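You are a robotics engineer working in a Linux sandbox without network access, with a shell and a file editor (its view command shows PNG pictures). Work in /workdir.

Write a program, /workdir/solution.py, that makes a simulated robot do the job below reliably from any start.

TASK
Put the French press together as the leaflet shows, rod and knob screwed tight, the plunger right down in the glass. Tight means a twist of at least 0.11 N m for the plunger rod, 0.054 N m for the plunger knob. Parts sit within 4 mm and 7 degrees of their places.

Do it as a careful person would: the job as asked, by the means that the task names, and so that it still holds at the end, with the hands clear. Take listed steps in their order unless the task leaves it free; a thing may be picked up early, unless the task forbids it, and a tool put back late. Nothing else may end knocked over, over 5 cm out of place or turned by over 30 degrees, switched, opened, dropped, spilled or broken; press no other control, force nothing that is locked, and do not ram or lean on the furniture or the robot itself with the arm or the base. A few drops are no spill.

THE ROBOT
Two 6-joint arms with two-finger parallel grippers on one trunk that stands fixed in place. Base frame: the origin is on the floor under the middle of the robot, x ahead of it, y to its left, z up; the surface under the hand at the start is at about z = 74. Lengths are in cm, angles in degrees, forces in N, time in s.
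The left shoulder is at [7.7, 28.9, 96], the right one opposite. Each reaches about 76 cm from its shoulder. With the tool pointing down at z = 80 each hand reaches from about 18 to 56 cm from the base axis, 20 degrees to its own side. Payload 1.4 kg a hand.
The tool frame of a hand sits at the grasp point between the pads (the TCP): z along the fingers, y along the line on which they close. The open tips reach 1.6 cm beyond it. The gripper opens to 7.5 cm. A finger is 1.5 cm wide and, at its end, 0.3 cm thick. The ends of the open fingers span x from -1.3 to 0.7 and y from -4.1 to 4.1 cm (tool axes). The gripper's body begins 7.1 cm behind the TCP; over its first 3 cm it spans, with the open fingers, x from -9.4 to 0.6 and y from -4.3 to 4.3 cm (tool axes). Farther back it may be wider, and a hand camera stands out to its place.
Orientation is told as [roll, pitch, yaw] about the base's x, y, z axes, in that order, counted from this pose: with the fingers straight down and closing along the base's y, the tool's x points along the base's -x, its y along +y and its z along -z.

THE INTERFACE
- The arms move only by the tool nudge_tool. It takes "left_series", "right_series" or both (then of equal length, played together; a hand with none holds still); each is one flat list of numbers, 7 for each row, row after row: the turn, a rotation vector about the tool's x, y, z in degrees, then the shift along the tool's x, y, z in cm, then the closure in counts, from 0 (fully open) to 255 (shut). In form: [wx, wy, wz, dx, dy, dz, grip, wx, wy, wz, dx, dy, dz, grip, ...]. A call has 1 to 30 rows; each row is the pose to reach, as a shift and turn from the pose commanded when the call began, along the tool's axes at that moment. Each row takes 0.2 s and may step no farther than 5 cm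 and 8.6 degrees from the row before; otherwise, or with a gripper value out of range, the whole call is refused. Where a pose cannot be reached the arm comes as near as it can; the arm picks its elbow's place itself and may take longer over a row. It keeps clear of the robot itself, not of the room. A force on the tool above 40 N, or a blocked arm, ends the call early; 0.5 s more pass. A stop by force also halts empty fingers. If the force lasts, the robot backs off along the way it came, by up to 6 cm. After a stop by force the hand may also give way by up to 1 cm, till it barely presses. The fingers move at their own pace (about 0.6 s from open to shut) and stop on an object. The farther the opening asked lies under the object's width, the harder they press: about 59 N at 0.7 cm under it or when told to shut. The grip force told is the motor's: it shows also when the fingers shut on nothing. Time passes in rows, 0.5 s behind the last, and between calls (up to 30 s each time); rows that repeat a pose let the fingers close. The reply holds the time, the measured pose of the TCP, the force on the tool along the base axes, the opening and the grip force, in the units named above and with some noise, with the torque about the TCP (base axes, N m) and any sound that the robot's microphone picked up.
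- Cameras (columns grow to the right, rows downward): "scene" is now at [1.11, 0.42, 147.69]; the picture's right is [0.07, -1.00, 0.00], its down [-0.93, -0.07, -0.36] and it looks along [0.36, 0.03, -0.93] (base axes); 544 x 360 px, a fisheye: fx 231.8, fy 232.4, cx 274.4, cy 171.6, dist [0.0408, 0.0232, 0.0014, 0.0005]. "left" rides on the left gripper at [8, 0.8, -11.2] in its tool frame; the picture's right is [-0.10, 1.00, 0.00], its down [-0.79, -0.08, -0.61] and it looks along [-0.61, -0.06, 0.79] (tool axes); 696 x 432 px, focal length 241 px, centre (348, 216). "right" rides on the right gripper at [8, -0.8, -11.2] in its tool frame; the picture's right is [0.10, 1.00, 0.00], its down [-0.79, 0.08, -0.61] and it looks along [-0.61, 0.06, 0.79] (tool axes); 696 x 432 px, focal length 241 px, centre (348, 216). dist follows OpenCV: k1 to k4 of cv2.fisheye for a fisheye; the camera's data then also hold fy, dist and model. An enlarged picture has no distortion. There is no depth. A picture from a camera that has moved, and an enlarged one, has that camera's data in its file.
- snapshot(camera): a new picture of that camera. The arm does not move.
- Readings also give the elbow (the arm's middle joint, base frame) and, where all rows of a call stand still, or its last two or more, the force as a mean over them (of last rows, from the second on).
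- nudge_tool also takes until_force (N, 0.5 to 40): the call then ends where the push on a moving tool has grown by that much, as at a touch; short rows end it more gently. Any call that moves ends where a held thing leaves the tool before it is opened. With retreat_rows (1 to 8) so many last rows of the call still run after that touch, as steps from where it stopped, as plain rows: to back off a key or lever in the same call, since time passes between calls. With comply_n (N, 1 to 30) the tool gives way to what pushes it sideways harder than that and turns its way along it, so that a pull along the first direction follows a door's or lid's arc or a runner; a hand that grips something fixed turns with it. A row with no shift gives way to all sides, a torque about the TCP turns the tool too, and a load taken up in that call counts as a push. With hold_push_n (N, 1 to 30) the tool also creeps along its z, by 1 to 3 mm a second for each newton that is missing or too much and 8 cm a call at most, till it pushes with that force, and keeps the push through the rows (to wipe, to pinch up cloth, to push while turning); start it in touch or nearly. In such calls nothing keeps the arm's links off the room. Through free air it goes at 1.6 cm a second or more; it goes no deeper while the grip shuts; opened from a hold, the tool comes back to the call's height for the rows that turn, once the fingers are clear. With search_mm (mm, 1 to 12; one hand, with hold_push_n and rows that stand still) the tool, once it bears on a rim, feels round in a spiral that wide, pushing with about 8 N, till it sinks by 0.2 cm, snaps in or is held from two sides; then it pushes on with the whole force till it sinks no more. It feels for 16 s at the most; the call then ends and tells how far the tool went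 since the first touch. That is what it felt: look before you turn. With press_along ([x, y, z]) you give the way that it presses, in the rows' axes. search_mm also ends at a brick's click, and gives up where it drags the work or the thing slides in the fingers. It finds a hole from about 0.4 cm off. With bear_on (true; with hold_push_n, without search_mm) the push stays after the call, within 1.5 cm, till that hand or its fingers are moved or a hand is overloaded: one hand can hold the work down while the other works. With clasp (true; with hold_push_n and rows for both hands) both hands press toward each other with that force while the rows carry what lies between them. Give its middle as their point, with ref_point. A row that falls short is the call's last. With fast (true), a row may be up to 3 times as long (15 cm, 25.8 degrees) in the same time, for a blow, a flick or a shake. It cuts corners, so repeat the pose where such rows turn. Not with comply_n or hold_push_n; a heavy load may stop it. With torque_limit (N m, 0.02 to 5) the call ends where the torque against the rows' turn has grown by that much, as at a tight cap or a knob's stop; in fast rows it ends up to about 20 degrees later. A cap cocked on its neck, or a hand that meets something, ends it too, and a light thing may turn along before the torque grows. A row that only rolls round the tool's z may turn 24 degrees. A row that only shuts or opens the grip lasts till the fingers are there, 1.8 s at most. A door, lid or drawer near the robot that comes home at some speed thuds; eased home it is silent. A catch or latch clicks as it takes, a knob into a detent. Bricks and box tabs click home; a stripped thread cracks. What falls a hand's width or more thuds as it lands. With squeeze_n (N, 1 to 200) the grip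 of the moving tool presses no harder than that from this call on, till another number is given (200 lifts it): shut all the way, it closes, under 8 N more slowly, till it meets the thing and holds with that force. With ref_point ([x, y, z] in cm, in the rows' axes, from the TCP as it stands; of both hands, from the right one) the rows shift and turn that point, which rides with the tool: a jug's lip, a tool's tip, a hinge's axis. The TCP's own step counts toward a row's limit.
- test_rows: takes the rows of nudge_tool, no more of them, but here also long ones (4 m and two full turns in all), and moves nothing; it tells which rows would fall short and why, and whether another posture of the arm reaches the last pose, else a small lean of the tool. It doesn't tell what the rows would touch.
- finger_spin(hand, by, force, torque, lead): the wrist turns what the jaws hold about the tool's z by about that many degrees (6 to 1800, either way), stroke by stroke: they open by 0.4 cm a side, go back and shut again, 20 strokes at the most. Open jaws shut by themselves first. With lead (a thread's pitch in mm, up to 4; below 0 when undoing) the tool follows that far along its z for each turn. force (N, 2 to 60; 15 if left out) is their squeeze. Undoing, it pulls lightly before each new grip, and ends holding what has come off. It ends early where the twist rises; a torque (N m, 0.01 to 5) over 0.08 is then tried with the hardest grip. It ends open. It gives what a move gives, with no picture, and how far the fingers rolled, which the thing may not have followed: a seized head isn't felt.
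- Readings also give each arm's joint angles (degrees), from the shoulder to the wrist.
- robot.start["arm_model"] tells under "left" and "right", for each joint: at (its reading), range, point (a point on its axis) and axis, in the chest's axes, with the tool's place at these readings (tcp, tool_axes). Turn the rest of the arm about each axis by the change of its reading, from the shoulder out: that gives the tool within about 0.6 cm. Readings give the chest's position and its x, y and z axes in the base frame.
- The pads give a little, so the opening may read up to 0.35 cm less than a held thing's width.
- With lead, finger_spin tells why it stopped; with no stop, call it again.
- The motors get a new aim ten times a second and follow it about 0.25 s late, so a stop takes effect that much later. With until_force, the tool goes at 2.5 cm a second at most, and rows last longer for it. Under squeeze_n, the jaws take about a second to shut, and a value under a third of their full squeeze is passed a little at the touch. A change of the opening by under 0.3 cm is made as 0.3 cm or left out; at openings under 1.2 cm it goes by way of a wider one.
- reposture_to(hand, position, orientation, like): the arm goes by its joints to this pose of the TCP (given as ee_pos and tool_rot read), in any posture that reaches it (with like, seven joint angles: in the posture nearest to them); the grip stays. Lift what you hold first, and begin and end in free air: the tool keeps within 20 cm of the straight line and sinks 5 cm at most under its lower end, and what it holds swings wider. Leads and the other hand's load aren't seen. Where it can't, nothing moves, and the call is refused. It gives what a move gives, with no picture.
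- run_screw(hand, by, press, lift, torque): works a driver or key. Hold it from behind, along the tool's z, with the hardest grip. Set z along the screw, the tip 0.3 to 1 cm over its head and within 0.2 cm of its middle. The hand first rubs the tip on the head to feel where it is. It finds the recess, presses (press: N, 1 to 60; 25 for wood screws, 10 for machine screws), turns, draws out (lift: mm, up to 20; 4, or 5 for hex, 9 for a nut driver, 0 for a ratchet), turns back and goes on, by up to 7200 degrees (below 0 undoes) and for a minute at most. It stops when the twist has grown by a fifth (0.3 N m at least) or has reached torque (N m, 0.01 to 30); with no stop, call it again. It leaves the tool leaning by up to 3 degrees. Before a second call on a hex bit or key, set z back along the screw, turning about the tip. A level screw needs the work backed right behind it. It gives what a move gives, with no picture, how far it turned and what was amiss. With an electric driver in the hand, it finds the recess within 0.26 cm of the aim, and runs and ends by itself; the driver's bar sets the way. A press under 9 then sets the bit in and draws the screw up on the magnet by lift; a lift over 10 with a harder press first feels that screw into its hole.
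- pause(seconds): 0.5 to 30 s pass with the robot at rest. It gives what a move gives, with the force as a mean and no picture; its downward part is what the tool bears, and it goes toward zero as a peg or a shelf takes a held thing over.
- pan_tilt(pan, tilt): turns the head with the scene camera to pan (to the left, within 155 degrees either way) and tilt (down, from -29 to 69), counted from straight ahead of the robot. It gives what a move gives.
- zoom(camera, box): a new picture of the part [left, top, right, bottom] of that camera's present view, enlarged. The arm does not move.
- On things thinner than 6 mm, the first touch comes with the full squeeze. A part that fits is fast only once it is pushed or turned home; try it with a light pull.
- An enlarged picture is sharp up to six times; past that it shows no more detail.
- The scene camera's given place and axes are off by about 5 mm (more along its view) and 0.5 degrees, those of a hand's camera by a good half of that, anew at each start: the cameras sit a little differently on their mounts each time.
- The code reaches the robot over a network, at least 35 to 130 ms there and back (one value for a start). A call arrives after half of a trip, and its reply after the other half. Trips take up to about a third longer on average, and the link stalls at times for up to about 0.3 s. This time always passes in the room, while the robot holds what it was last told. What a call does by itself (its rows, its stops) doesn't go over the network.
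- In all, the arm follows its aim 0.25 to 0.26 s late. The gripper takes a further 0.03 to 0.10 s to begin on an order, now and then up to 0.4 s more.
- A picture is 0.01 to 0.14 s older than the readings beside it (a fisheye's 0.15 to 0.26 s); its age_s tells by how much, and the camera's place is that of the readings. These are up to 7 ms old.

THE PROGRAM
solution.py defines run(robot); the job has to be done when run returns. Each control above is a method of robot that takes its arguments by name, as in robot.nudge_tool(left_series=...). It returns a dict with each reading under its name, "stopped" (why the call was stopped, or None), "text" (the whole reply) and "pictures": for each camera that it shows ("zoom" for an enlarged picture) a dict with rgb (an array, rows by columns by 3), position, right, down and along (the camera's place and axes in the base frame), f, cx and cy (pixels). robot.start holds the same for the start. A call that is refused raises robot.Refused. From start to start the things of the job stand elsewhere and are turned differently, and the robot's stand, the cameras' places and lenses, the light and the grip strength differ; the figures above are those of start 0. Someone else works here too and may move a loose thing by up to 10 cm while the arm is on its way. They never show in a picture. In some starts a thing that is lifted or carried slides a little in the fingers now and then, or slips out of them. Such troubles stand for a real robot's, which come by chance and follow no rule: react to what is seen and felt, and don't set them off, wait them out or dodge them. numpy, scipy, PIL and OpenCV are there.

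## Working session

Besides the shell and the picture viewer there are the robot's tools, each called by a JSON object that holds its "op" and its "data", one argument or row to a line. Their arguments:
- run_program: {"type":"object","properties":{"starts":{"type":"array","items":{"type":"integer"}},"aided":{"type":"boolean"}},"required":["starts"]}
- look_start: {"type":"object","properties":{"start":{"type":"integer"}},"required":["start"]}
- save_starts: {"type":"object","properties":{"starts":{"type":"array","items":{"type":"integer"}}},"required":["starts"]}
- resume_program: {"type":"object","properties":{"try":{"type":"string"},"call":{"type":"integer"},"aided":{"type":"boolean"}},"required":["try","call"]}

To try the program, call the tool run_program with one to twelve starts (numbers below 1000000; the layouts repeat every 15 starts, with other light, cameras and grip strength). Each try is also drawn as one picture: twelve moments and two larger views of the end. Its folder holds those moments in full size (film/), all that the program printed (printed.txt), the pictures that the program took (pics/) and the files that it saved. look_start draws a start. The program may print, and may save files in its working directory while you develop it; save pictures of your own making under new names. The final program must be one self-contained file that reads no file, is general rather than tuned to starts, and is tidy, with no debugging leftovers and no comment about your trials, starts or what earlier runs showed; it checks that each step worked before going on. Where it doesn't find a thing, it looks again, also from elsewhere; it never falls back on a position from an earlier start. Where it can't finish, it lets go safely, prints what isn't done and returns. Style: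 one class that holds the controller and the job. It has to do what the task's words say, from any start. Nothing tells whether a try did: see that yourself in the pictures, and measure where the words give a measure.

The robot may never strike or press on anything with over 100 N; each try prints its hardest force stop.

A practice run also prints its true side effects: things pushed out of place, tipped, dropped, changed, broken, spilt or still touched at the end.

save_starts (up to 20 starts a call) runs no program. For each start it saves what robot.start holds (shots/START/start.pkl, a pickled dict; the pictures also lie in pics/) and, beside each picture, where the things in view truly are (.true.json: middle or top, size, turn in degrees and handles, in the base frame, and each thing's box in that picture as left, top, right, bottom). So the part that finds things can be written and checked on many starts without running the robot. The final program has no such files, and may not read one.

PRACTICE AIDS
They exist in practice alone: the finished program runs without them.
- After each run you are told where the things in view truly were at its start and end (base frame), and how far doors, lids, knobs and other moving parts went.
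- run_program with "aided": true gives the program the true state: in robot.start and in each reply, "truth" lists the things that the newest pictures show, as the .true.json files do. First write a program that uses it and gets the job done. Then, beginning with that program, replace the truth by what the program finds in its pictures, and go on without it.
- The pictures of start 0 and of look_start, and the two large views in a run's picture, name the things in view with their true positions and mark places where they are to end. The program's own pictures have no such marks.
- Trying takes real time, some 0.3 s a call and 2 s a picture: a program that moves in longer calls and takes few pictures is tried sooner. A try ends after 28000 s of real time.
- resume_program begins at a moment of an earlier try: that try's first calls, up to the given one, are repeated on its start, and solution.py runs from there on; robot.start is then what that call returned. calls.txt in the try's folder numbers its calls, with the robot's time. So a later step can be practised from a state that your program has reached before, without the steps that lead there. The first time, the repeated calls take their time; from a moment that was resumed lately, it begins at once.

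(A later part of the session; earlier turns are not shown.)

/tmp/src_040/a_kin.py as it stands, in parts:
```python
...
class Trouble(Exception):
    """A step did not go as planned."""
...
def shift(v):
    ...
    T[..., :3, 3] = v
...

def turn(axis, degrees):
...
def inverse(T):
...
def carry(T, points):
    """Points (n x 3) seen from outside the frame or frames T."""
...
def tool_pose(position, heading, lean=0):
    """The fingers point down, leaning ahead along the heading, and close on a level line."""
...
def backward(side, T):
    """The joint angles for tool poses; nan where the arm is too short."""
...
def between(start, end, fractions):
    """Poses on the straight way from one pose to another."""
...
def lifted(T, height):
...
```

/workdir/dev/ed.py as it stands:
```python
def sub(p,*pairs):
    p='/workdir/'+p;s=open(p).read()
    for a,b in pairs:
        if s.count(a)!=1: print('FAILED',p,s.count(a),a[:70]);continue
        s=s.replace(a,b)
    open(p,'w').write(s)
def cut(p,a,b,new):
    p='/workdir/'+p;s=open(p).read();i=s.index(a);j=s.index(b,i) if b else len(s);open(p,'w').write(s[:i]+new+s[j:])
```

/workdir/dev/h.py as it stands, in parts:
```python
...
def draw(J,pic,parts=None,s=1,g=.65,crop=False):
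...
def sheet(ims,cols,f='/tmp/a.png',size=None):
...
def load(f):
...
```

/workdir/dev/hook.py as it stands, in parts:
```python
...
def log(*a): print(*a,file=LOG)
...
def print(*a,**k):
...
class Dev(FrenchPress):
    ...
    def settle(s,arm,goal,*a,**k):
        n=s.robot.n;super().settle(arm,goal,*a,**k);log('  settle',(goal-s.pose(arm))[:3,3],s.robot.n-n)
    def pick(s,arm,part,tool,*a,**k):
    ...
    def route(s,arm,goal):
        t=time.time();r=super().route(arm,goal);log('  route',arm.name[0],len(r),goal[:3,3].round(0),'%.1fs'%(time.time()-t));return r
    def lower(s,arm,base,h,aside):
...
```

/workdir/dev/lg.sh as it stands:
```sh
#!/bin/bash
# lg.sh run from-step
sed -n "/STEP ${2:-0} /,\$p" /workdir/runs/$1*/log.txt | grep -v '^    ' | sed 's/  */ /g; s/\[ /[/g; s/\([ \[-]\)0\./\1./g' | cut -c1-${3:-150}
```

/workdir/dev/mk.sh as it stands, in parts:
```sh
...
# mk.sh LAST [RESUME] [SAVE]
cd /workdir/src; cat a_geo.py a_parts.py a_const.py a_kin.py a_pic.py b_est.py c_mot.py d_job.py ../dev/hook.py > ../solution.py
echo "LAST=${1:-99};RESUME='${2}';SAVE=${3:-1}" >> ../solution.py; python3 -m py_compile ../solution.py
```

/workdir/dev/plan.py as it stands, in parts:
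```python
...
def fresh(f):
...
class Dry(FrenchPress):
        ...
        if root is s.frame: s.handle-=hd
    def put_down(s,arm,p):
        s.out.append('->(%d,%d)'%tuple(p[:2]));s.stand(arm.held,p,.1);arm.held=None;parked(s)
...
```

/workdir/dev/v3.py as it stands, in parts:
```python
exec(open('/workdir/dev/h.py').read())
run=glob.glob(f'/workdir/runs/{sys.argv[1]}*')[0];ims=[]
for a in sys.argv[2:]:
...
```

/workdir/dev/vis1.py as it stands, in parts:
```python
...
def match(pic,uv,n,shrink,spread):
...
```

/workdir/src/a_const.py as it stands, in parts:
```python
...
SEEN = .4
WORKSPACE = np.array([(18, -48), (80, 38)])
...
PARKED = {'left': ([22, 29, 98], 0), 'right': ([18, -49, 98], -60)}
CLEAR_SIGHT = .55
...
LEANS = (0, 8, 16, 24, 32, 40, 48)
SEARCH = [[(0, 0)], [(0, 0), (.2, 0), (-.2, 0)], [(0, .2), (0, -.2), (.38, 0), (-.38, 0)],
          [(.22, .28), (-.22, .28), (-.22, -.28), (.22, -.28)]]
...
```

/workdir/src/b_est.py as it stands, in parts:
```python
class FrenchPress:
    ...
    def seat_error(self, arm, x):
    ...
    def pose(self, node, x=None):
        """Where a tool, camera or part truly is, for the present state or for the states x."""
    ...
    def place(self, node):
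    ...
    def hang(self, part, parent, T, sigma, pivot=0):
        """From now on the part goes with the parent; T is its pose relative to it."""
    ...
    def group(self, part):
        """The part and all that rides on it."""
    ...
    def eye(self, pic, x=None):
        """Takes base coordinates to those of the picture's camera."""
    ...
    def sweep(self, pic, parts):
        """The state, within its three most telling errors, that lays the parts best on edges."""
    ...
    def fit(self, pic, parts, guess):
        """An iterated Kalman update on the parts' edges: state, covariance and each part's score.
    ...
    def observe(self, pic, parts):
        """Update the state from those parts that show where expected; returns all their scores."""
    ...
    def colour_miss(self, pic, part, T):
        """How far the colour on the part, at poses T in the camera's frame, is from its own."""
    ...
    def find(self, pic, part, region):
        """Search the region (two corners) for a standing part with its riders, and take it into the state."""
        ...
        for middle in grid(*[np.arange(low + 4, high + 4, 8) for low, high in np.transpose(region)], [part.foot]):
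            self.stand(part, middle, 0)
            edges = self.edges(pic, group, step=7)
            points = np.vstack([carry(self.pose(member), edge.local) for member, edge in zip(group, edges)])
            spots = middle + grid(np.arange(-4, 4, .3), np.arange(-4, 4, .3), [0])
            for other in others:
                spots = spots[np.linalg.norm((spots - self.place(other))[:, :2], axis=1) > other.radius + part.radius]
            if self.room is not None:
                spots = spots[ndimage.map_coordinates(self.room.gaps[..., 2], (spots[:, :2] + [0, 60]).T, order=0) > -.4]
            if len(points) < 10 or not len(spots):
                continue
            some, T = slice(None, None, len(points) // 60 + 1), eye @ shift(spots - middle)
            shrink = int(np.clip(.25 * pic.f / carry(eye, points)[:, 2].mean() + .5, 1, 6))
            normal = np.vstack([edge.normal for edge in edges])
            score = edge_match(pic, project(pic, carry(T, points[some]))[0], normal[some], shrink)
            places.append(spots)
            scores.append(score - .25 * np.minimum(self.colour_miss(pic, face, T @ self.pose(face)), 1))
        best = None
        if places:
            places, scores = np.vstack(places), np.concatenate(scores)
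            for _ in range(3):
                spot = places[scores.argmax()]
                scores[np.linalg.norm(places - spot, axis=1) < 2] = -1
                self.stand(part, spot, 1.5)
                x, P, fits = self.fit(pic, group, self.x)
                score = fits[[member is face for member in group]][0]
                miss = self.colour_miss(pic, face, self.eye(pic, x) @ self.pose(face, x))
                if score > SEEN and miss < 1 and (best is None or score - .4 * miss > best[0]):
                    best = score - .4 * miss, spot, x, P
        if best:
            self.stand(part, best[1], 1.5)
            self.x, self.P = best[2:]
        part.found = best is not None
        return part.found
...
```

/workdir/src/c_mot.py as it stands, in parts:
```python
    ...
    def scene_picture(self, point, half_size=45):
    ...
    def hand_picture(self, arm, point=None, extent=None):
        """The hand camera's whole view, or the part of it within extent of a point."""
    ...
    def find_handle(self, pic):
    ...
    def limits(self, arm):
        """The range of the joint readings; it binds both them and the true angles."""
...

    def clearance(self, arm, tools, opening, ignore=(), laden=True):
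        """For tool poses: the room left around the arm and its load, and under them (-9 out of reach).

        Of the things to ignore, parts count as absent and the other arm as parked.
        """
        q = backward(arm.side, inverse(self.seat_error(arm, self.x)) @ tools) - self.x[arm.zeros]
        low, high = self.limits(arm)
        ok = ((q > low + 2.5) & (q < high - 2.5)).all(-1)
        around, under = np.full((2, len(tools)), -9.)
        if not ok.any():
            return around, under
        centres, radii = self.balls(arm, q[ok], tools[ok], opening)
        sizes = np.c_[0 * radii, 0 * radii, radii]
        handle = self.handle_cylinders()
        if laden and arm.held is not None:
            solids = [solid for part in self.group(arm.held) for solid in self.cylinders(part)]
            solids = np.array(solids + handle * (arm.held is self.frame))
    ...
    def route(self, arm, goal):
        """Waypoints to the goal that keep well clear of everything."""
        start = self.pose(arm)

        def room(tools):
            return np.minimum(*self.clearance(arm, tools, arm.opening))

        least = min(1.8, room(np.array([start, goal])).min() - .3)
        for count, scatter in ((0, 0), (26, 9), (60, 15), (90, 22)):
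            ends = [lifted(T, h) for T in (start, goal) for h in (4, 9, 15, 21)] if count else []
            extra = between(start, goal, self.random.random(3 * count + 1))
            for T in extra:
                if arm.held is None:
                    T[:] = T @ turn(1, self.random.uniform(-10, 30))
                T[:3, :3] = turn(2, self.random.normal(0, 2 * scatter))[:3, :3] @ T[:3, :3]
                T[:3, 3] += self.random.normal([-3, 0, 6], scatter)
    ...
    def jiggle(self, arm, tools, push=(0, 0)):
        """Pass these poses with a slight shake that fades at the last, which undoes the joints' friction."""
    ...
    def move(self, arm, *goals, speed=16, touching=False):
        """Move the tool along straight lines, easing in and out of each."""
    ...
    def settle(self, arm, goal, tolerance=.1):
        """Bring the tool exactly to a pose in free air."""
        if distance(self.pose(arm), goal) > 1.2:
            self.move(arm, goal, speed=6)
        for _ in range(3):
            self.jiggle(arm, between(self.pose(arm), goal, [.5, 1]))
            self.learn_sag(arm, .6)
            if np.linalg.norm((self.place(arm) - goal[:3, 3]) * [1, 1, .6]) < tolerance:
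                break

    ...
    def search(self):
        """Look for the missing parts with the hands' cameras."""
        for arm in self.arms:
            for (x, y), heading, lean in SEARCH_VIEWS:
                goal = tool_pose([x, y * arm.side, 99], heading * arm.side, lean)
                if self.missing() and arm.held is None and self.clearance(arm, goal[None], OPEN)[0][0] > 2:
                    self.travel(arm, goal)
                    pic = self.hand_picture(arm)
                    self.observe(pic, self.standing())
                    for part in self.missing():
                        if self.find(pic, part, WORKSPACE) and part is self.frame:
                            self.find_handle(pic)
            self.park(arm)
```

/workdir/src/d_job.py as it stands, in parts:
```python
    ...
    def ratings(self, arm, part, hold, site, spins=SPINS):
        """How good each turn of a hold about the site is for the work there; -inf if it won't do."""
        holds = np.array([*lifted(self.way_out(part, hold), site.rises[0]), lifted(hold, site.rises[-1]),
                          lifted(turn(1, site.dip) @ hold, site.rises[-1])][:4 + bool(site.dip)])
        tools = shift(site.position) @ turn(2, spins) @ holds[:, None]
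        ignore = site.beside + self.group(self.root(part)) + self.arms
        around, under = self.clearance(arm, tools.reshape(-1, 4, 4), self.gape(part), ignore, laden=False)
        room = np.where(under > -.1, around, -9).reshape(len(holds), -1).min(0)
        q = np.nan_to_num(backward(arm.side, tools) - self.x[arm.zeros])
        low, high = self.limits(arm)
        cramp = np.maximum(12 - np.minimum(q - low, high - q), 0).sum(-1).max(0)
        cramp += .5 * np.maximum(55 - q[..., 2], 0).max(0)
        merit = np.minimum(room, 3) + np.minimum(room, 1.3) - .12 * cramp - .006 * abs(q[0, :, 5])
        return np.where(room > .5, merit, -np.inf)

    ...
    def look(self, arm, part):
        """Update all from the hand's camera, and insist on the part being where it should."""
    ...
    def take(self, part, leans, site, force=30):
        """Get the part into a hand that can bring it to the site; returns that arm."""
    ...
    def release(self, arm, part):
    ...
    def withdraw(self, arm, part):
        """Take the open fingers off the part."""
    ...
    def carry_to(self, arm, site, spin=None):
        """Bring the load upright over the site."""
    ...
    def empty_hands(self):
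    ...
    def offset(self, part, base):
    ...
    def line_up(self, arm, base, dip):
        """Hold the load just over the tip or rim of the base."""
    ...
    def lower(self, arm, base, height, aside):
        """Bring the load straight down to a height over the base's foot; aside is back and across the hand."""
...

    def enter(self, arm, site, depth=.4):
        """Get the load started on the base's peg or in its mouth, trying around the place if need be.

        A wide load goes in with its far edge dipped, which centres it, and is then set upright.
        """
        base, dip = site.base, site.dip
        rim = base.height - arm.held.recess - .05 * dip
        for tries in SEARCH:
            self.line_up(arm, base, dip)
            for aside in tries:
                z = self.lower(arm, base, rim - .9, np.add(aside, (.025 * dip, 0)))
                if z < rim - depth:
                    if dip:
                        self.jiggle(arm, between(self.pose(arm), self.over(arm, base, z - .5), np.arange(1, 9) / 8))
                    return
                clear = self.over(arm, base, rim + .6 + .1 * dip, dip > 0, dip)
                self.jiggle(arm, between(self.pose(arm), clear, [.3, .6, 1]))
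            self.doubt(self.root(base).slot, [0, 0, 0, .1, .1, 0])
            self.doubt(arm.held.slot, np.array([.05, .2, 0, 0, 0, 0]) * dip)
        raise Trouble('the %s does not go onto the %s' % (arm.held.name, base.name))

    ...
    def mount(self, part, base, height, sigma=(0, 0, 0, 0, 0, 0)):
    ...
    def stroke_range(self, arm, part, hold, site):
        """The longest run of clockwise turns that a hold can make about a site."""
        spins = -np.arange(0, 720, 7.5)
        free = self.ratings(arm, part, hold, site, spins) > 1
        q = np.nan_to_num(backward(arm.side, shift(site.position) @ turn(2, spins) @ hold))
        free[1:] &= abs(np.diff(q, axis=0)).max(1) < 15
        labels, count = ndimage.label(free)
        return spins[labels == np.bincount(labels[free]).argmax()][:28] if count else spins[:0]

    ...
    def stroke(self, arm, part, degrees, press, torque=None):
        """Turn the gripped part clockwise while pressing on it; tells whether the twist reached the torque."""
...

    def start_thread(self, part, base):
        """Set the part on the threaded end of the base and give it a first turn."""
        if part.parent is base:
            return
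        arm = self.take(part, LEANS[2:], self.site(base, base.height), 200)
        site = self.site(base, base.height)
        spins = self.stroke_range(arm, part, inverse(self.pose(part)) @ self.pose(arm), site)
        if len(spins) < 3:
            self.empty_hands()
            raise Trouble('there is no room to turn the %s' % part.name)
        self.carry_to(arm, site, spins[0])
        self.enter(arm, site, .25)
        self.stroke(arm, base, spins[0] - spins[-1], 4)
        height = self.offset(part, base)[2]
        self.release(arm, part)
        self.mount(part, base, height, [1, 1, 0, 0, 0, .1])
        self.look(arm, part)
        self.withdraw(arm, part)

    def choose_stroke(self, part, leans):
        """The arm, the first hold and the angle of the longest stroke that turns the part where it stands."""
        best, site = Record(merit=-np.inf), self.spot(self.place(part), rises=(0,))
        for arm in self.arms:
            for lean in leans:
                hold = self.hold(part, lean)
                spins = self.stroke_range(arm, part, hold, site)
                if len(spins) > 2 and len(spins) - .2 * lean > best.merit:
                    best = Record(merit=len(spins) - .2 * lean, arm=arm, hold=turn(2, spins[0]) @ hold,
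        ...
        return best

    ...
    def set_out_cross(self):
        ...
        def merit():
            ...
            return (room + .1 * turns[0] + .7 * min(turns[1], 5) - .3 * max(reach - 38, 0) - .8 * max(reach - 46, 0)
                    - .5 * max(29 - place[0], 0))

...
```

View /workdir/runs/041_start2/film.png

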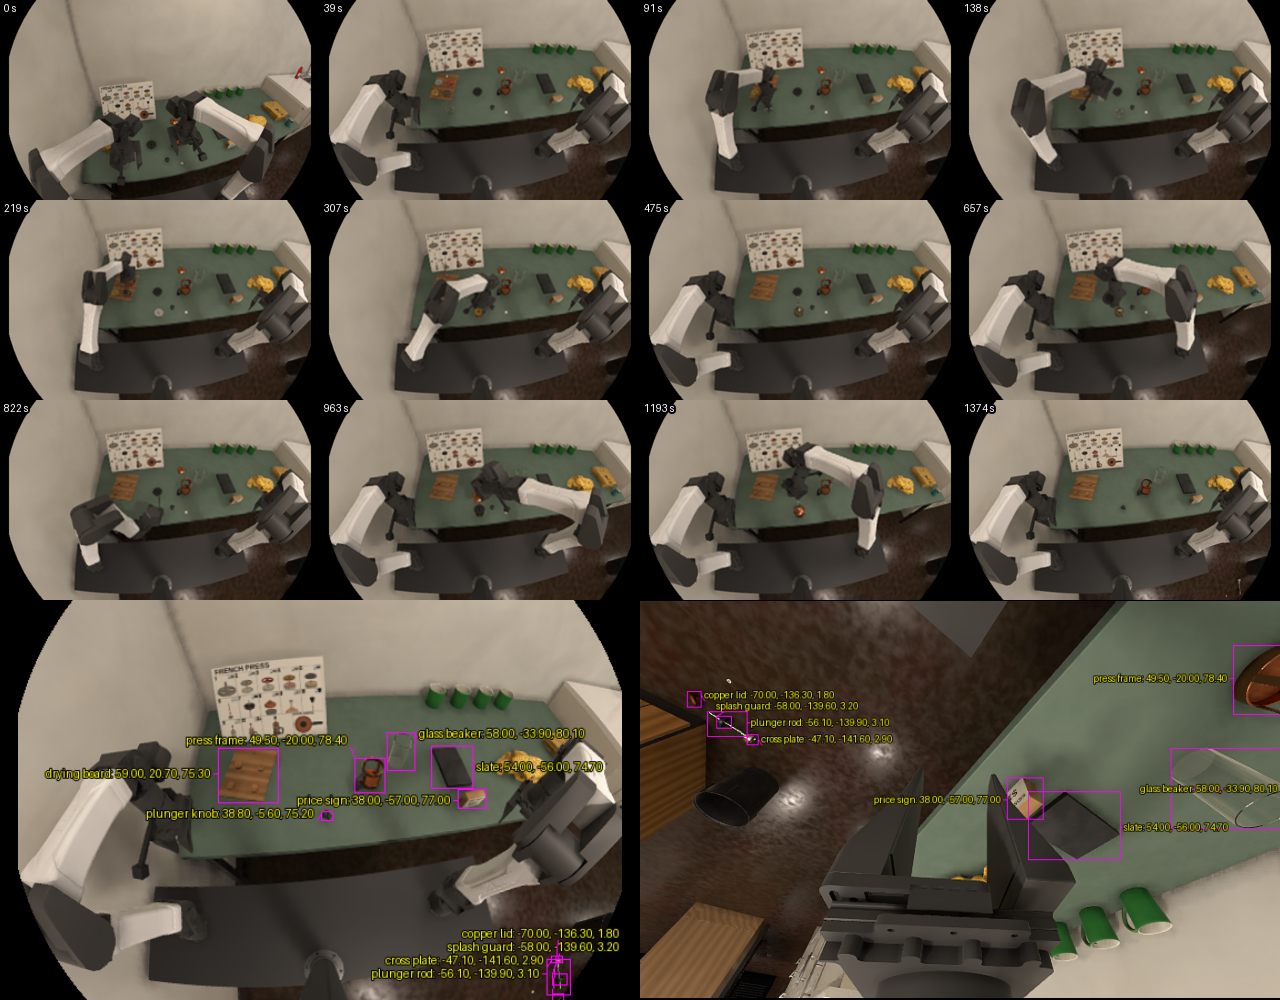

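```bash
cd /workdir; dev/lg.sh 041_start2 12 130 | sed -n '11,80p' | grep -v settle | cut -c1-110 | head -48; dev/lg.sh 041_start3 12 130 | grep -E 'LOWER|>>' | head -14; grep -E '^c(47[89]|48[0-9]|53[2-6]) ' runs/041_start2/send.txt | sed 's/  */ /g; s/\[ /[/g' | cut -c1-140
```

```text
 o125 c471 r f240 kno76 | .0 .00 held [-.13 .99 -.11 .02 .01]
 o126 c475 r f645 rod76 kno75 | .1 .07 held [-.06 .15 -.12 -.01 .03]
 o127 c475 s f1368 cro59 sil55 red77 gol71 spi76 rod80 gua74 lid69 bus86 fra62 | .0 .02 held [-. -. . -. -.]
 o128 c478 r f641 rod86 kno76 | .1 .05 held [-.1 -.13 -.06 -. .05]
 o129 c478 s f1368 cro62 sil56 red80 gol72 spi76 rod80 gua73 lid70 bus85 fra67 | .0 .01 held [-. -. . -. .]
 LOWER [. .] [-.06 -.03 -.12]
 o130 c486 r f637 rod70 kno74 | .2 .10 held [-.01 .44 -.07 -. .03]
 o131 c486 s f1368 cro45 sil54 red70 gol67 spi77 rod66 gua56 lid53 bus51 fra63 | .3 .16 held [. -. -. . .]
 o132 c489 r f634 rod87 kno75 | .3 .19 held [-.01 .15 -.04 -. .02]
 o133 c489 s f1368 cro64 sil74 red71 gol80 spi45 rod48 gua56 lid51 bus56 fra65 | .0 .01 held [. . -. . .]
 o134 c494 r f632 rod45 kno76 | .2 .08 held [.01 -.04 -.03 -. .02]
 o135 c494 s f1366 cro72 sil53 red37 gol59 spi57 rod42 gua33 lid28 bus35 fra65 | .0 .00 held [. . -. -. .]
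 LOWER [. .] [-.03 .05 .21]
 LOWER [.2 . ] [-.05 -.16 .23]
 LOWER [-.2 . ] [-.17 .16 .25]
 o136 c505 r f632 rod74 kno72 | .4 .22 held [-.01 .24 -.04 -. .03]
 o137 c505 s f1368 cro72 sil75 red69 gol64 spi52 rod31 gua70 lid45 bus52 fra62 | .3 .13 held [-. . . -. -.]
 o138 c509 r f626 rod85 kno74 | .2 .14 held [-.01 .19 -.03 -. .02]
 o139 c509 s f1368 cro71 sil75 red61 gol45 spi60 rod39 gua37 lid32 bus44 fra61 | .0 .00 held [. . . . -.]
 LOWER [. .2] [-.29 -.04 .47]
 LOWER [. -.2] [.27 .1 .47]
 LOWER [.38 . ] [.09 -.23 .52]
 LOWER [-.38 . ] [-.27 .31 .48]
 o140 c521 r f626 rod68 kno71 | .4 .21 held [.04 .55 -.04 . .02]
 o141 c521 s f1368 cro70 sil75 red72 gol65 spi49 rod33 gua73 lid45 bus45 fra65 | .2 .10 held [-. . -. -. .]
 o142 c526 r f625 rod81 kno72 | .2 .17 held [. .14 -.03 . .01]
 o143 c526 s f1368 cro69 sil51 red53 gol55 spi48 rod26 gua27 lid25 bus45 fra62 | .0 .00 held [-. . . -. .]
 LOWER [.22 .28] [-.29 -.35 .67]
 LOWER [-.22 .28] [-.43 -.07 .71]
 LOWER [-.22 -.28] [-.21 .27 .7 ]
 LOWER [.22 -.28] [.02 .02 .71]
>> Trying again: the plunger knob does not go onto the plunger rod.
 RECOVER call 534
 route r 4 [18. -49. 98.] .1s
 o144 c544 s f749 cro04 sil04 red04 gol04 spi02 rod05 gua04 lid05 bus09 gla70 fra74 | .0 .00 held [. -. -. . .
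 route l 1 [28. 22. 99.] .0s
 o145 c546 l f240 gla66 fra83 | .2 .07 held [. . -. . .]
 route l 1 [45. 12. 99.] .0s
 o146 c548 l f240 gla68 fra79 | .1 .07 held [. . . . -.]
 route l 1 [45. . 99.] .0s
 o147 c550 l f240 fra77 | .1 .07 held [-. . . -. -.]
 route l 1 [22. 29. 98.] .0s
 found [('cro', array([75., .])), ('gla', array([58., -34.])), ('fra', array([51., -22.]))] missing []
 PUT plunger knob [38. -8. 74.]
 route r 3 [38. -8. 79.] .1s
 c553 heard: thud
 o148 c554 r f240 fra32 | .0 .00 held [-. -. . . .]
 o149 c554 r f240 kno52 | .0 .00 held [-.46 -.13 .03 -.04 .02]
 LOWER [. .] [.03 .02 -.22]
 LOWER [. .] [.14 .13 -.15]
 LOWER [.2 . ] [-.12 -.05 -.16]
 LOWER [-.2 . ] [.15 .21 -.14]
 LOWER [. .2] [-.04 .31 -.05]
 LOWER [. -.2] [.21 -.06 -.08]
 LOWER [.38 . ] [-.31 -. -.09]
 LOWER [-.38 . ] [.26 .22 -.07]
 LOWER [.22 .28] [-.24 .34 -.01]
 LOWER [-.22 .28] [.08 .41 . ]
 LOWER [-.22 -.28] [.27 .01 . ]
 LOWER [.22 -.28] [-.02 -.21 .02]
>> Trying again: the plunger knob does not go onto the plunger rod.
 LOWER [. .] [-.14 .62 .24]
c479 r n20 dq [0.17 -0.87 3.18 -3.24 -0.09 0.69] lag [0.04 1.06 0.13 -0.62 0.1 -0.36] F [-0.5 -0.5 3.2] z 95.59 w 2.51
c480 r n11 dq [0. 0.49 -1.27 1.63 0.5 0.11] lag [-0.05 -0.2 -0.8 -0.09 -0.5 -0.06] F [0.7 0.8 -0.7] z 95.79 w 2.51
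c481 r n4 dq [0.38 0.99 -3.4 2.91 0.01 0.3 ] lag [0.04 0.59 -1.45 0.52 -0.63 0.17] F [-1.8 -1.5 -3.2] z 96.62 w 2.51
c482 r n10 dq [-0.39 0.1 -1.1 0.6 0.1 -0.2 ] lag [0.03 -0.31 -0.55 0.02 -0.41 0.03] F [1.9 1.8 -0.9] z 97.04 w 2.51
c483 r n10 dq [0.19 0.14 -0.08 0.1 -0.19 0.3 ] lag [-0.12 -0.66 -0.37 -0.15 -0.43 -0.28] F [0.8 0. -1.8] z 96.99 w 2.51
c484 r n10 dq [-0.18 -0.25 0.28 -0.29 -0.11 -0.3 ] lag [-0.01 -0.71 -0.5 0.02 -0.41 -0.19] F [0.4 1.1 -2.2] z 97.05 w 2.51
c487 r n10 dq [-0.01 -0.16 2.2 -1.82 -0.49 -0.3 ] lag [-0.04 -0.28 -0.88 0.09 -0.39 0.13] F [0.4 0.1 -2.6] z 96.34 w 2.51
c532 r n11 dq [-0.5 -0.1 -0.02 0.38 -0.2 -0.2 ] lag [-0.11 -0.38 0.01 -0.46 -0.33 -0.38] F [1.3 0.7 -0.5] z 96.35 w 2.51
c533 r n20 dq [-0.59 -0.93 1.8 -2.08 -1.11 0.4 ] lag [0.04 1.34 0.5 -1.23 0.58 -0.92] F [1.2 0.4 6. ] z 96.28 w 2.51
c534 r n11 dq [-0.03 -0.49 0.58 -0.43 -0.19 0.09] lag [-0.09 -0.17 -0.32 -0. -0.29 -0.12] F [0.4 0.2 -0.8] z 96.36 w 2.51
c535 r n2 dq [0. 0. 0. 0. 0. 0.] lag [-0.09 -0.17 -0.32 -0. -0.29 -0.12] F [-0.3 0.4 -0.9] z 96.36 w 2.51
c536 r n6 dq [2.31 6.61 -14.57 14.53 4.8 -4.4 ] lag [0.12 0.47 -1.63 0.87 0.11 -0.51] F [-0.7 -1.2 -2.7] z 98.01 w 2.51
```

```bash
cd /workdir; for s in 2 3; do dev/lg.sh 041_start$s 1 130 | sed '/STEP 9/q' | grep -E 'STEP|LOWER|STROKE|pick|err' | cut -c1-95 | awk '/STROKE/{n++; if(n%4!=1 && $0!~/True| 21 /) next} /err/{next} {print}'; done; python3 - <<'E'
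exec(open('/workdir/dev/plan.py').read().split('class Dry')[0])
for s in (1,4):
    J,pic,parts=load(sorted(glob.glob(f'/workdir/runs/041_start{s}/o*.pkl'))[-1]);J.room=fresh(f'/tmp/J{s}.pkl').room
    a=J.right;g=tool_pose(*PARKED['right']);T=between(J.pose(a),g,np.linspace(0,1,11));print(J.clearance(a,T,7.5),J.x[a.zeros],J.limits(a))
    print(backward(-1,inverse(J.seat_error(a,J.x))@T[[0,5,-1]])-J.x[a.zeros])
E
```

```text
STEP 1 call 28 t 64.7
 pick left cross plate lean 0 q [22. 42. 97. 41. 90. -.]
STEP 2 call 47 t 103.9
 pick left silver mesh lean 24 q [4. 65. 52. 41. 80. -24.]
 LOWER [. .] [.11 -.22 -.06]
 LOWER [. .] [.07 -.1 -.74]
STEP 3 call 93 t 193.5
 pick left red spacer lean 24 q [16. 62. 58. 36. 96. 14.]
 LOWER [. .] [.06 .03 -.83]
STEP 4 call 121 t 249.9
 pick left gold mesh lean 0 q [8. 63. 57. 60. 90. -52.]
 LOWER [. .] [-.15 .04 -.89]
STEP 5 call 152 t 312.5
 pick left spiral plate lean 0 q [15. 66. 49. 64. 90. -.]
 LOWER [. .] [.19 -.2 -. ]
 LOWER [. .] [.11 -.06 -.48]
STEP 6 call 196 t 396.3
 pick left plunger rod lean 48 q [11. 51. 63. 18. 93. 2.]
 LOWER [. .] [.24 -.03 -.34]
 STROKE l 157.5 4 False [.05 -.17 .03] h .00
STEP 7 call 229 t 464.3
 STROKE r 202.5 12 False [-.2 -.01 -.07] h 3.14
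 STROKE r 202.5 12 False [-.16 .3 -.12] h 2.88
 STROKE r 202.5 12 True [-.17 .2 -.22] h 2.77
STEP 8 call 342 t 796.7
 STROKE l 30 21 False [.23 .29 -.17] h 2.55
STEP 9 call 361 t 841.5
STEP 1 call 28 t 63.0
 pick right cross plate lean 24 q [2. 65. 52. 41. 79. -26.]
 pick right cross plate lean 16 q [-1. 64. 54. 46. 88. -8.]
STEP 2 call 63 t 142.1
 pick left silver mesh lean 0 q [-1. 62. 58. 60. 90. 82.]
 LOWER [. .] [-.14 .02 -.9 ]
STEP 3 call 91 t 204.4
 pick left red spacer lean 16 q [14. 60. 61. 45. 82. -30.]
 LOWER [. .] [.02 .01 -.86]
STEP 4 call 119 t 261.6
 pick left gold mesh lean 0 q [9. 49. 83. 48. 90. -28.]
 LOWER [. .] [.14 -.01 -.78]
STEP 5 call 145 t 311.4
 pick left spiral plate lean 0 q [19. 56. 70. 54. 90. -4.]
 LOWER [. .] [.09 -.11 -.8 ]
STEP 6 call 171 t 360.6
 pick left plunger rod lean 40 q [8. 42. 74. 24. 90. .]
 LOWER [. .] [.12 -.21 .04]
 LOWER [. .] [.12 -.29 .06]
 LOWER [.2 . ] [-.08 -.26 .06]
 LOWER [-.2 . ] [.21 -.19 .06]
 LOWER [. .2] [.09 .03 -.36]
 STROKE l 165.0 4 False [-.16 -.35 -. ] h .00
STEP 7 call 226 t 482.7
 STROKE r 202.5 12 False [-.24 .11 -.11] h 3.09
 STROKE r 202.5 12 False [-.15 .14 -.1 ] h 2.84
 STROKE r 202.5 12 True [.12 .03 -.07] h 2.69
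STEP 8 call 344 t 820.7
 STROKE l 30 21 False [.5 .07 .01] h 2.55
STEP 9 call 389 t 915.0
(array([-9.  ,  8.49,  8.41,  9.46, 11.09,  8.72,  7.45,  7.65,  9.2 , 10.15, 10.44]), array([-9.  , 22.3 , 22.28, 22.27, 22.27, 22.27, 22.28, 22.3 , 22.33, 22.36, 22.4 ])) [ 0.06  0.04 -0.4  -5.94 -0.75  1.64] (array([-148.  ,  -88.  ,    2.4 ,  -82.06,    2.75, -118.  ]), array([172.94, 117.96, 175.  ,  88.  , 178.  , 116.36]))
[[ 48.26  29.14  68.45  85.53 104.29  70.95]
 [  9.77 -11.52 115.55  78.15  95.9   50.44]
 [-53.51   2.6  103.14  81.35  91.75   5.01]]
(array([-9.  ,  8.42,  8.36,  9.42, 11.45,  9.57,  8.22,  8.23,  9.63, 10.54, 10.55]), array([-9.  , 22.32, 22.3 , 22.29, 22.28, 22.28, 22.29, 22.31, 22.33, 22.36, 22.4 ])) [ 0.14 -0.11  0.18 -6.3   1.25 -2.84] (array([-148.  ,  -87.89,    2.  ,  -81.7 ,    2.  , -115.16]), array([172.86, 118.  , 174.82,  88.  , 176.75, 118.  ]))
[[ 47.27  30.17  66.42  86.1  102.09  74.65]
 [  9.09  -9.79 113.62  78.21  93.75  54.41]
 [-52.42   3.93 101.26  81.85  89.76  10.68]]
```

```bash
cd /workdir; python3 - <<'E'
exec(open('/workdir/dev/plan.py').read().split('class Dry')[0])
ims=[]
for run,ks in (('041_start2',(145,146,147)),('041_start3',None)):
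    R=fresh(f'/workdir/runs/{run}/s02.pkl').room
    if ks is None:
        L=open(f'/workdir/runs/{run}/log.txt').read().split('RECOVER call 548')[1].split('found')[0];print(L[:900]);ks=[int(l.split()[0][1:]) for l in L.splitlines() if l.startswith('  o') and ' s ' not in l]
    for k in ks:
        J,pic,parts=load(f'/workdir/runs/{run}/o{k:03d}.pkl');J.room=R;J.observe(pic,parts)
        if J.cross.found: continue
        if J.find(pic,J.cross,WORKSPACE):
            print(run,k,J.place(J.cross),J.fit(pic,J.group(J.cross),J.x)[2],J.colour_miss(pic,J.lid,J.eye(pic)@J.pose(J.lid)));ims.append(draw(J,pic))
sheet(ims[:2],2)
E
```

```text
041_start2 147 [74.55  0.3  74.  ] [0.13 0.21 0.27 0.36 0.48 0.54 0.77 0.48 0.2 ] 0.16005496380105397

  route l 2 [ 22.  29. 102.] 0.1s
  o144 c557 s f749 cro04 sil04 red05 gol05 spi05 rod05 gua04 lid06 bus05 gla68 fra73 | 0.0 0.00 held [ 0.  0.  0.  0. -0.]
 
```

View /tmp/a.png

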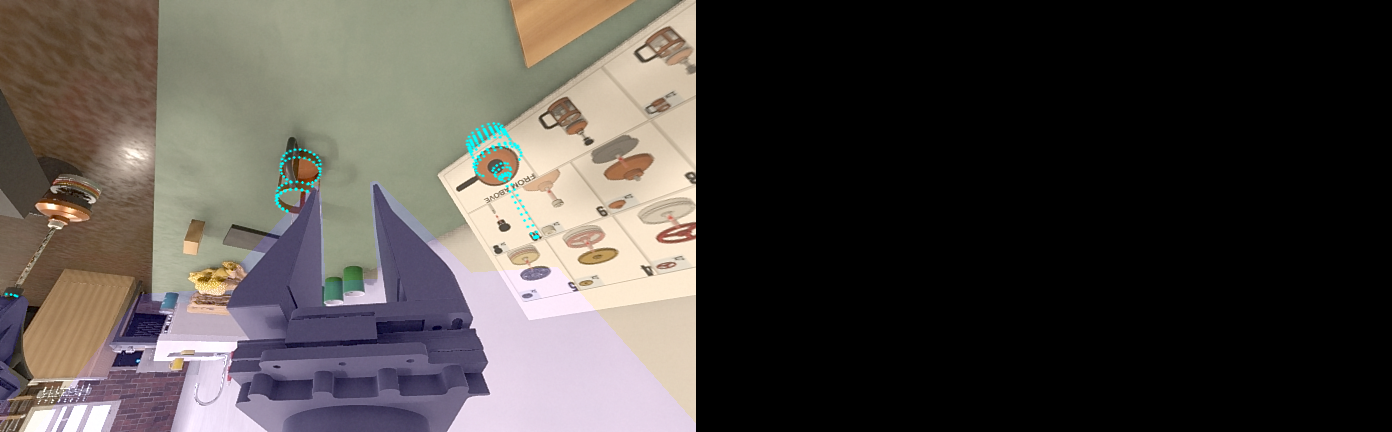

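```bash
cd /workdir; python3 - <<'E'
exec(open('/workdir/dev/plan.py').read().split('class Dry')[0])
for run in ('041_start2','041_start3'):
    L=open(f'/workdir/runs/{run}/log.txt').read()
    for st in (6,12):
        T=L.split(f'STEP {st} ')[1].split('STEP')[0].split('>>')[0].splitlines()
        ks=[int(l.split()[0][1:]) for l in T if l.startswith('  o') and ' s f' in l][:5]
        for k in ks:
            out=[]
            for order in (0,1):
                J,hp,_=load(f'/workdir/runs/{run}/o{k-1:03d}.pkl');J2,sp,_=load(f'/workdir/runs/{run}/o{k:03d}.pkl');sp.camera=J.scene;J.scene.rest=J2.scene.rest
                p=J.place(J.cross);J.hang(J.cross,None,shift([*p[:2],74.7]),[.5,.5,0,.3,.3,.7])
                for pic in ((sp,hp),(hp,sp))[order]: sc=J.observe(pic,J.group(J.cross))
                out.append('%.2f (%.2f)'%(J.place(J.cross)[2]-74,np.nanmean(list(sc.values()))))
            a=[a for a in J.arms if a.held][0];print(run,st,k,*out,'foot %.2f'%(J.place(a.held)[2]-74-(3.6 if st==6 else 19.25)))
E
```

```text
041_start2 6 65 0.15 (nan) 0.15 (0.71) foot 1.45
041_start2 6 67 -0.43 (nan) -0.43 (0.69) foot 0.66
041_start2 6 69 -0.15 (nan) -0.15 (0.70) foot 0.85
041_start2 12 127 -0.24 (0.68) -0.16 (0.72) foot 1.56
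041_start2 12 129 -0.26 (0.73) -0.04 (0.73) foot 0.67
041_start2 12 131 0.89 (0.79) 0.72 (0.72) foot 1.50
041_start2 12 133 0.75 (0.44) -0.37 (0.75) foot 0.71
041_start2 12 135 0.29 (0.45) -0.75 (0.75) foot 0.57
041_start3 6 55 -0.62 (nan) 0.03 (0.65) foot 1.49
041_start3 6 57 -0.23 (0.82) -0.20 (0.65) foot 0.68
041_start3 6 59 -0.09 (0.75) -0.05 (0.68) foot 1.61
041_start3 6 61 -0.01 (0.80) 0.00 (0.65) foot 0.56
041_start3 6 63 -0.66 (nan) -0.06 (0.66) foot 1.54
041_start3 12 129 0.08 (0.68) 0.05 (0.66) foot 1.53
041_start3 12 131 0.21 (0.80) -0.14 (0.65) foot 0.64
041_start3 12 133 1.67 (0.70) 1.76 (0.69) foot 1.32
041_start3 12 135 0.78 (0.71) 0.40 (0.66) foot 0.61
041_start3 12 137 1.86 (0.76) 1.47 (0.67) foot 1.54<stdin>:13: RuntimeWarning: Mean of empty slice
```

```bash
cd /workdir; python3 - <<'E'
exec(open('/workdir/dev/h.py').read())
ims=[]
for r,k in (('2',126),('2',128),('2',130),('2',132),('3',130),('3',132)):
    ims.append((255*(pickle.load(open(f'/workdir/runs/041_start{r}/o{k:03d}.pkl','rb'))[1].rgb/255.)**.6).astype('uint8')[:,130:560])
sheet(ims,3)
E
```

```text
(no output)
```

View /tmp/a.png

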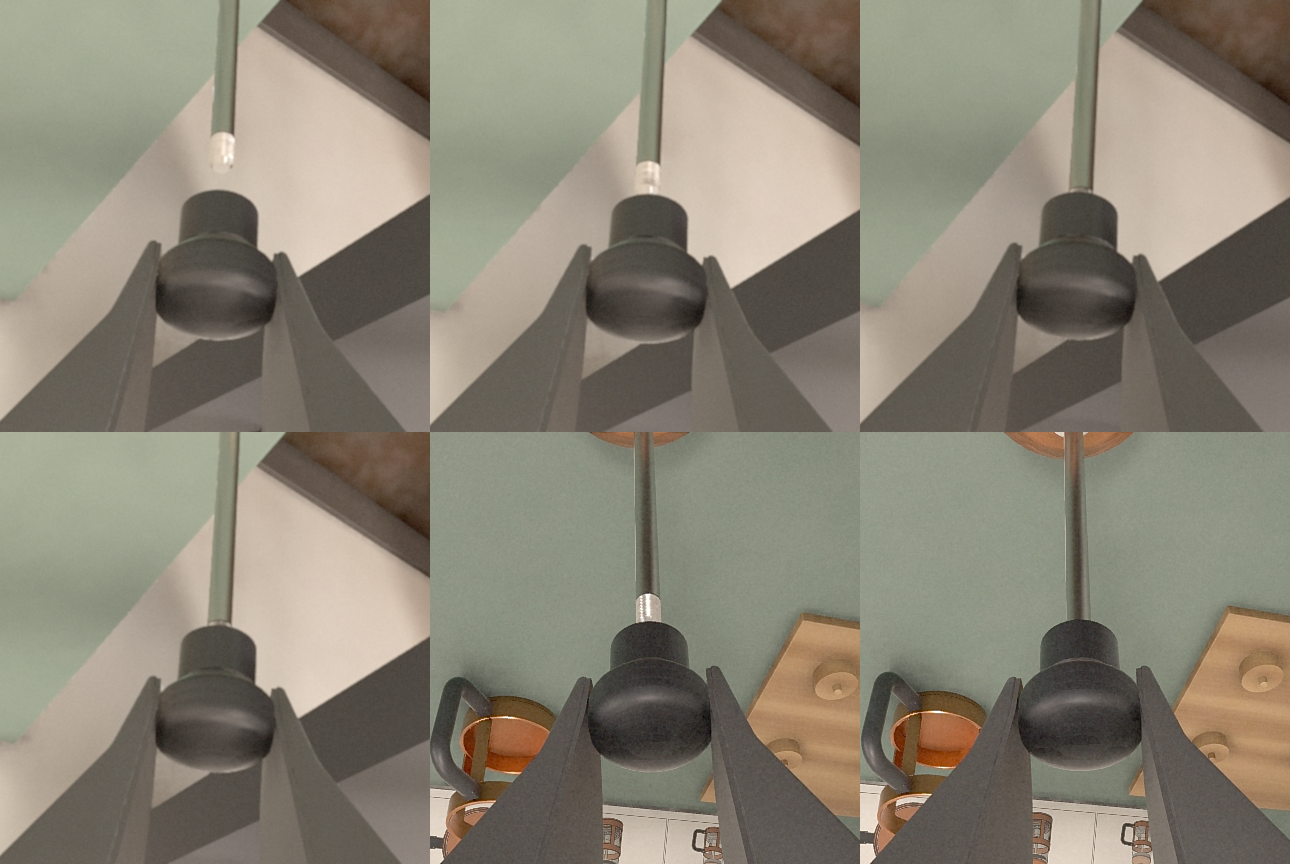

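```bash
cd /workdir; python3 - <<'E'
exec(open('/workdir/dev/ed.py').read())
cut('src/d_job.py',"    def start_thread(self","    def choose_stroke(",'''    def comes_along(self, arm):
        """Pull lightly, and see whether the stack has followed the hand up or stayed on the table."""
        start, rest, stack = self.pose(arm), self.cross.rest, self.group(self.cross)
        self.move(arm, lifted(start, 3), speed=6, touching=True)
        pics, scores = (self.hand_picture(arm), self.scene_picture(self.place(self.cross), 50)), []
        for pose in self.pose(arm) @ inverse(start) @ rest, rest:
            self.cross.rest = pose
            fits = np.array([self.fit(pic, stack, self.sweep(pic, stack))[2] for pic in pics])
            scores.append(np.nansum(fits - SEEN))
        return scores[0] > max(scores[1], 0)

    def start_thread(self, part, base):
        """Set the part on the threaded end of the base, make sure that it has caught, and give it a first turn."""
        if part.parent is base:
            return
        arm = self.take(part, LEANS[2:], self.site(base, base.height), 200)
        site = self.site(base, base.height)
        spins = self.stroke_range(arm, part, inverse(self.pose(part)) @ self.pose(arm), site)
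        if len(spins) < 4:
            self.empty_hands()
            raise Trouble('there is no room to turn the %s' % part.name)
        for aside in sum(SEARCH, []):
            self.carry_to(arm, site, spins[0])
            self.line_up(arm, base, 0)
            self.lower(arm, base, base.height - 1, aside)
            self.stroke(arm, base, 15, 4)
            seated = self.pose(arm)
            if self.comes_along(arm):
                break
        else:
            raise Trouble('the %s does not catch on the %s' % (part.name, base.name))
        self.move(arm, lifted(seated, .5), speed=4, touching=True)
        self.jiggle(arm, between(self.pose(arm), seated, [.5, 1]))
        self.stroke(arm, base, spins[0] - spins[-1] - 15, 4)
        height = self.offset(part, base)[2]
        self.release(arm, part)
        self.mount(part, base, height, [1, 1, 0, 0, 0, .1])
        self.look(arm, part)
        self.withdraw(arm, part)

''')
sub('src/d_job.py',("def enter(self, arm, site, depth=.4):","def enter(self, arm, site):"),("if z < rim - depth:","if z < rim - .4:"),
 ("- .5 * max(29 - place[0], 0))","- .7 * max(32 - place[0], 0))"))
sub('src/c_mot.py',("ignore=(), laden=True):","ignore=(), laden=True, margin=2.5):"),
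 ("""        q = backward(arm.side, inverse(self.seat_error(arm, self.x)) @ tools) - self.x[arm.zeros]
        low, high = self.limits(arm)
        ok = ((q > low + 2.5) & (q < high - 2.5)).all(-1)
""","""        q, spare = self.postures(arm, tools)
        ok = spare.min(-1) > margin
"""),
 ("    def clearance(self",'''    def postures(self, arm, tools):
        """Roughly the joint readings for tool poses, and how far each is from its limit; -9 out of reach."""
        q = backward(arm.side, inverse(self.seat_error(arm, self.x)) @ tools) - self.x[arm.zeros]
        low, high = self.limits(arm)
        return np.nan_to_num(q), np.nan_to_num(np.minimum(q - low, high - q), nan=-9)

    def clearance(self'''),
 ("""        start = self.pose(arm)

        def room(tools):
            return np.minimum(*self.clearance(arm, tools, arm.opening))
""","""        start = self.pose(arm)
        margin = np.clip(self.postures(arm, np.array([start, goal]))[1].min() - .5, -8, 2.5)

        def room(tools):
            return np.minimum(*self.clearance(arm, tools, arm.opening, margin=margin))
"""),
 ("""            if np.linalg.norm((self.place(arm) - goal[:3, 3]) * [1, 1, .6]) < tolerance:
""","""            points = np.array([self.place(arm), self.place(arm.held or arm)])
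            miss = carry(goal @ inverse(self.pose(arm)), points) - points
            if np.linalg.norm(miss * [1, 1, .6], axis=1).max() < tolerance:
"""),
 ("for _ in range(3):\n            self.jiggle","for _ in range(4):\n            self.jiggle"),
 ("""                        if self.find(pic, part, WORKSPACE) and part is self.frame:
                            self.find_handle(pic)
""","""                        if self.find(pic, part, WORKSPACE):
                            closer = self.hand_picture(arm, self.place(part) + [0, 0, part.height / 2], 12)
                            part.found = self.observe(closer, [part])[part.name] > CLEAR_SIGHT
                        if part.found and part is self.frame:
                            self.find_handle(pic)
"""))
sub('src/d_job.py',("""        q = np.nan_to_num(backward(arm.side, tools) - self.x[arm.zeros])
        low, high = self.limits(arm)
        cramp = np.maximum(12 - np.minimum(q - low, high - q), 0).sum(-1).max(0)
""","""        q, spare = self.postures(arm, tools)
        cramp = np.maximum(12 - spare, 0).sum(-1).max(0)
"""),("q = np.nan_to_num(backward(arm.side, shift(site.position) @ turn(2, spins) @ hold))","q = self.postures(arm, shift(site.position) @ turn(2, spins) @ hold)[0]"))
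sub('src/b_est.py',("order=0) > -.4]","order=0) > part.radius / 2]"),
 ("score = fits[[member is face for member in group]][0]","score = min(fits[[member is face for member in group]][0], np.nanmean(np.r_[fits, SEEN]) + .05)"))
sub('dev/hook.py',("    def put_down(s","""    def comes_along(s,arm):
        f=s.fit;L=[]
        def g(*a): r=f(*a);L.append(np.nansum(r[2]-SEEN));return r
        s.fit=g
        try: r=super().comes_along(arm)
        finally: del s.fit
        log('  PULL',r,np.array(L));return r
    def put_down(s"""),
 ("log('  settle',(goal-s.pose(arm))[:3,3],s.robot.n-n)","e=(goal-s.pose(arm))[:3,3];(abs(e).max()>.2) and log('  settle',e,s.robot.n-n)"),
 ("log('  route',arm.name[0],len(r),goal[:3,3].round(0),'%.1fs'%(time.time()-t))","(time.time()-t>.8) and log('  route',arm.name[0],len(r),goal[:3,3].round(0),'%.1fs'%(time.time()-t))"))
E
cat > dev/sum.py <<'E'
import sys,glob,re
# sum.py RUN : compact summary of each start of a run
for d in sorted(glob.glob(f'/workdir/runs/{sys.argv[1]}*'),key=lambda d:int(d.split('start')[1])):
    L=open(d+'/log.txt').read();out=[];notes=[]
    for blk in L.split('STEP ')[1:]:
        i=blk.split()[0];t=''
        for m in re.finditer(r'pick (\w)\w+ .*? lean (\d+)',blk): t+=m[1]+m[2]
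        n=blk.count('LOWER');t+='x%d'%n if n>1 else ''
        n=blk.count('STROKE');t+='s%d'%n if n>2 else ''
        if t: out.append(f'{i}:{t}')
        for l in blk.splitlines():
            if l.startswith('>>') or re.match(r'  c\d',l) or 'Error' in l or l.startswith('  settle') and max(abs(float(x)) for x in re.findall(r'-?\d*\.\d*',l))>.35: notes.append(f'   {i} '+re.sub(' +',' ',l.replace('Trying again: ',''))[:110])
    e=re.findall(r'rel \[.*',L);print(d.split('/')[-1],' '.join(out),e[-1] if e else '','t',re.findall(r'STEP.* t (.*)',L)[-1]);print('\n'.join(notes[:int(sys.argv[2]) if len(sys.argv)>2 else 12]))
E
python3 dev/plan.py /tmp/J[0-5].pkl | cut -c1-60; dev/mk.sh 99
```

```text
J0.pkl cro:l32 ->(35,0) sil:l0/7 spa:l8/6 gol:l0/8 spi:l0/8 
J1.pkl cro:r32 ->(36,1) sil:l0/7 spa:l0/7 gol:l0/8 spi:l0/8 
J2.pkl cro:l0 ->(35,-2) sil:l24/6 spa:l24/6 gol:l0/7 spi:l0/
J3.pkl cro:r24 ->(28,-2) sil:l0/6 spa:l0/6 gol:l0/7 spi:l0/7
J4.pkl cro:r40 ->(35,1) sil:l0/7 spa:l0/7 gol:l0/7 spi:l0/8 
J5.pkl cro:l0 ->(32,0) sil:l0/6 spa:l24/6 gol:l0/7 spi:l0/8 
```

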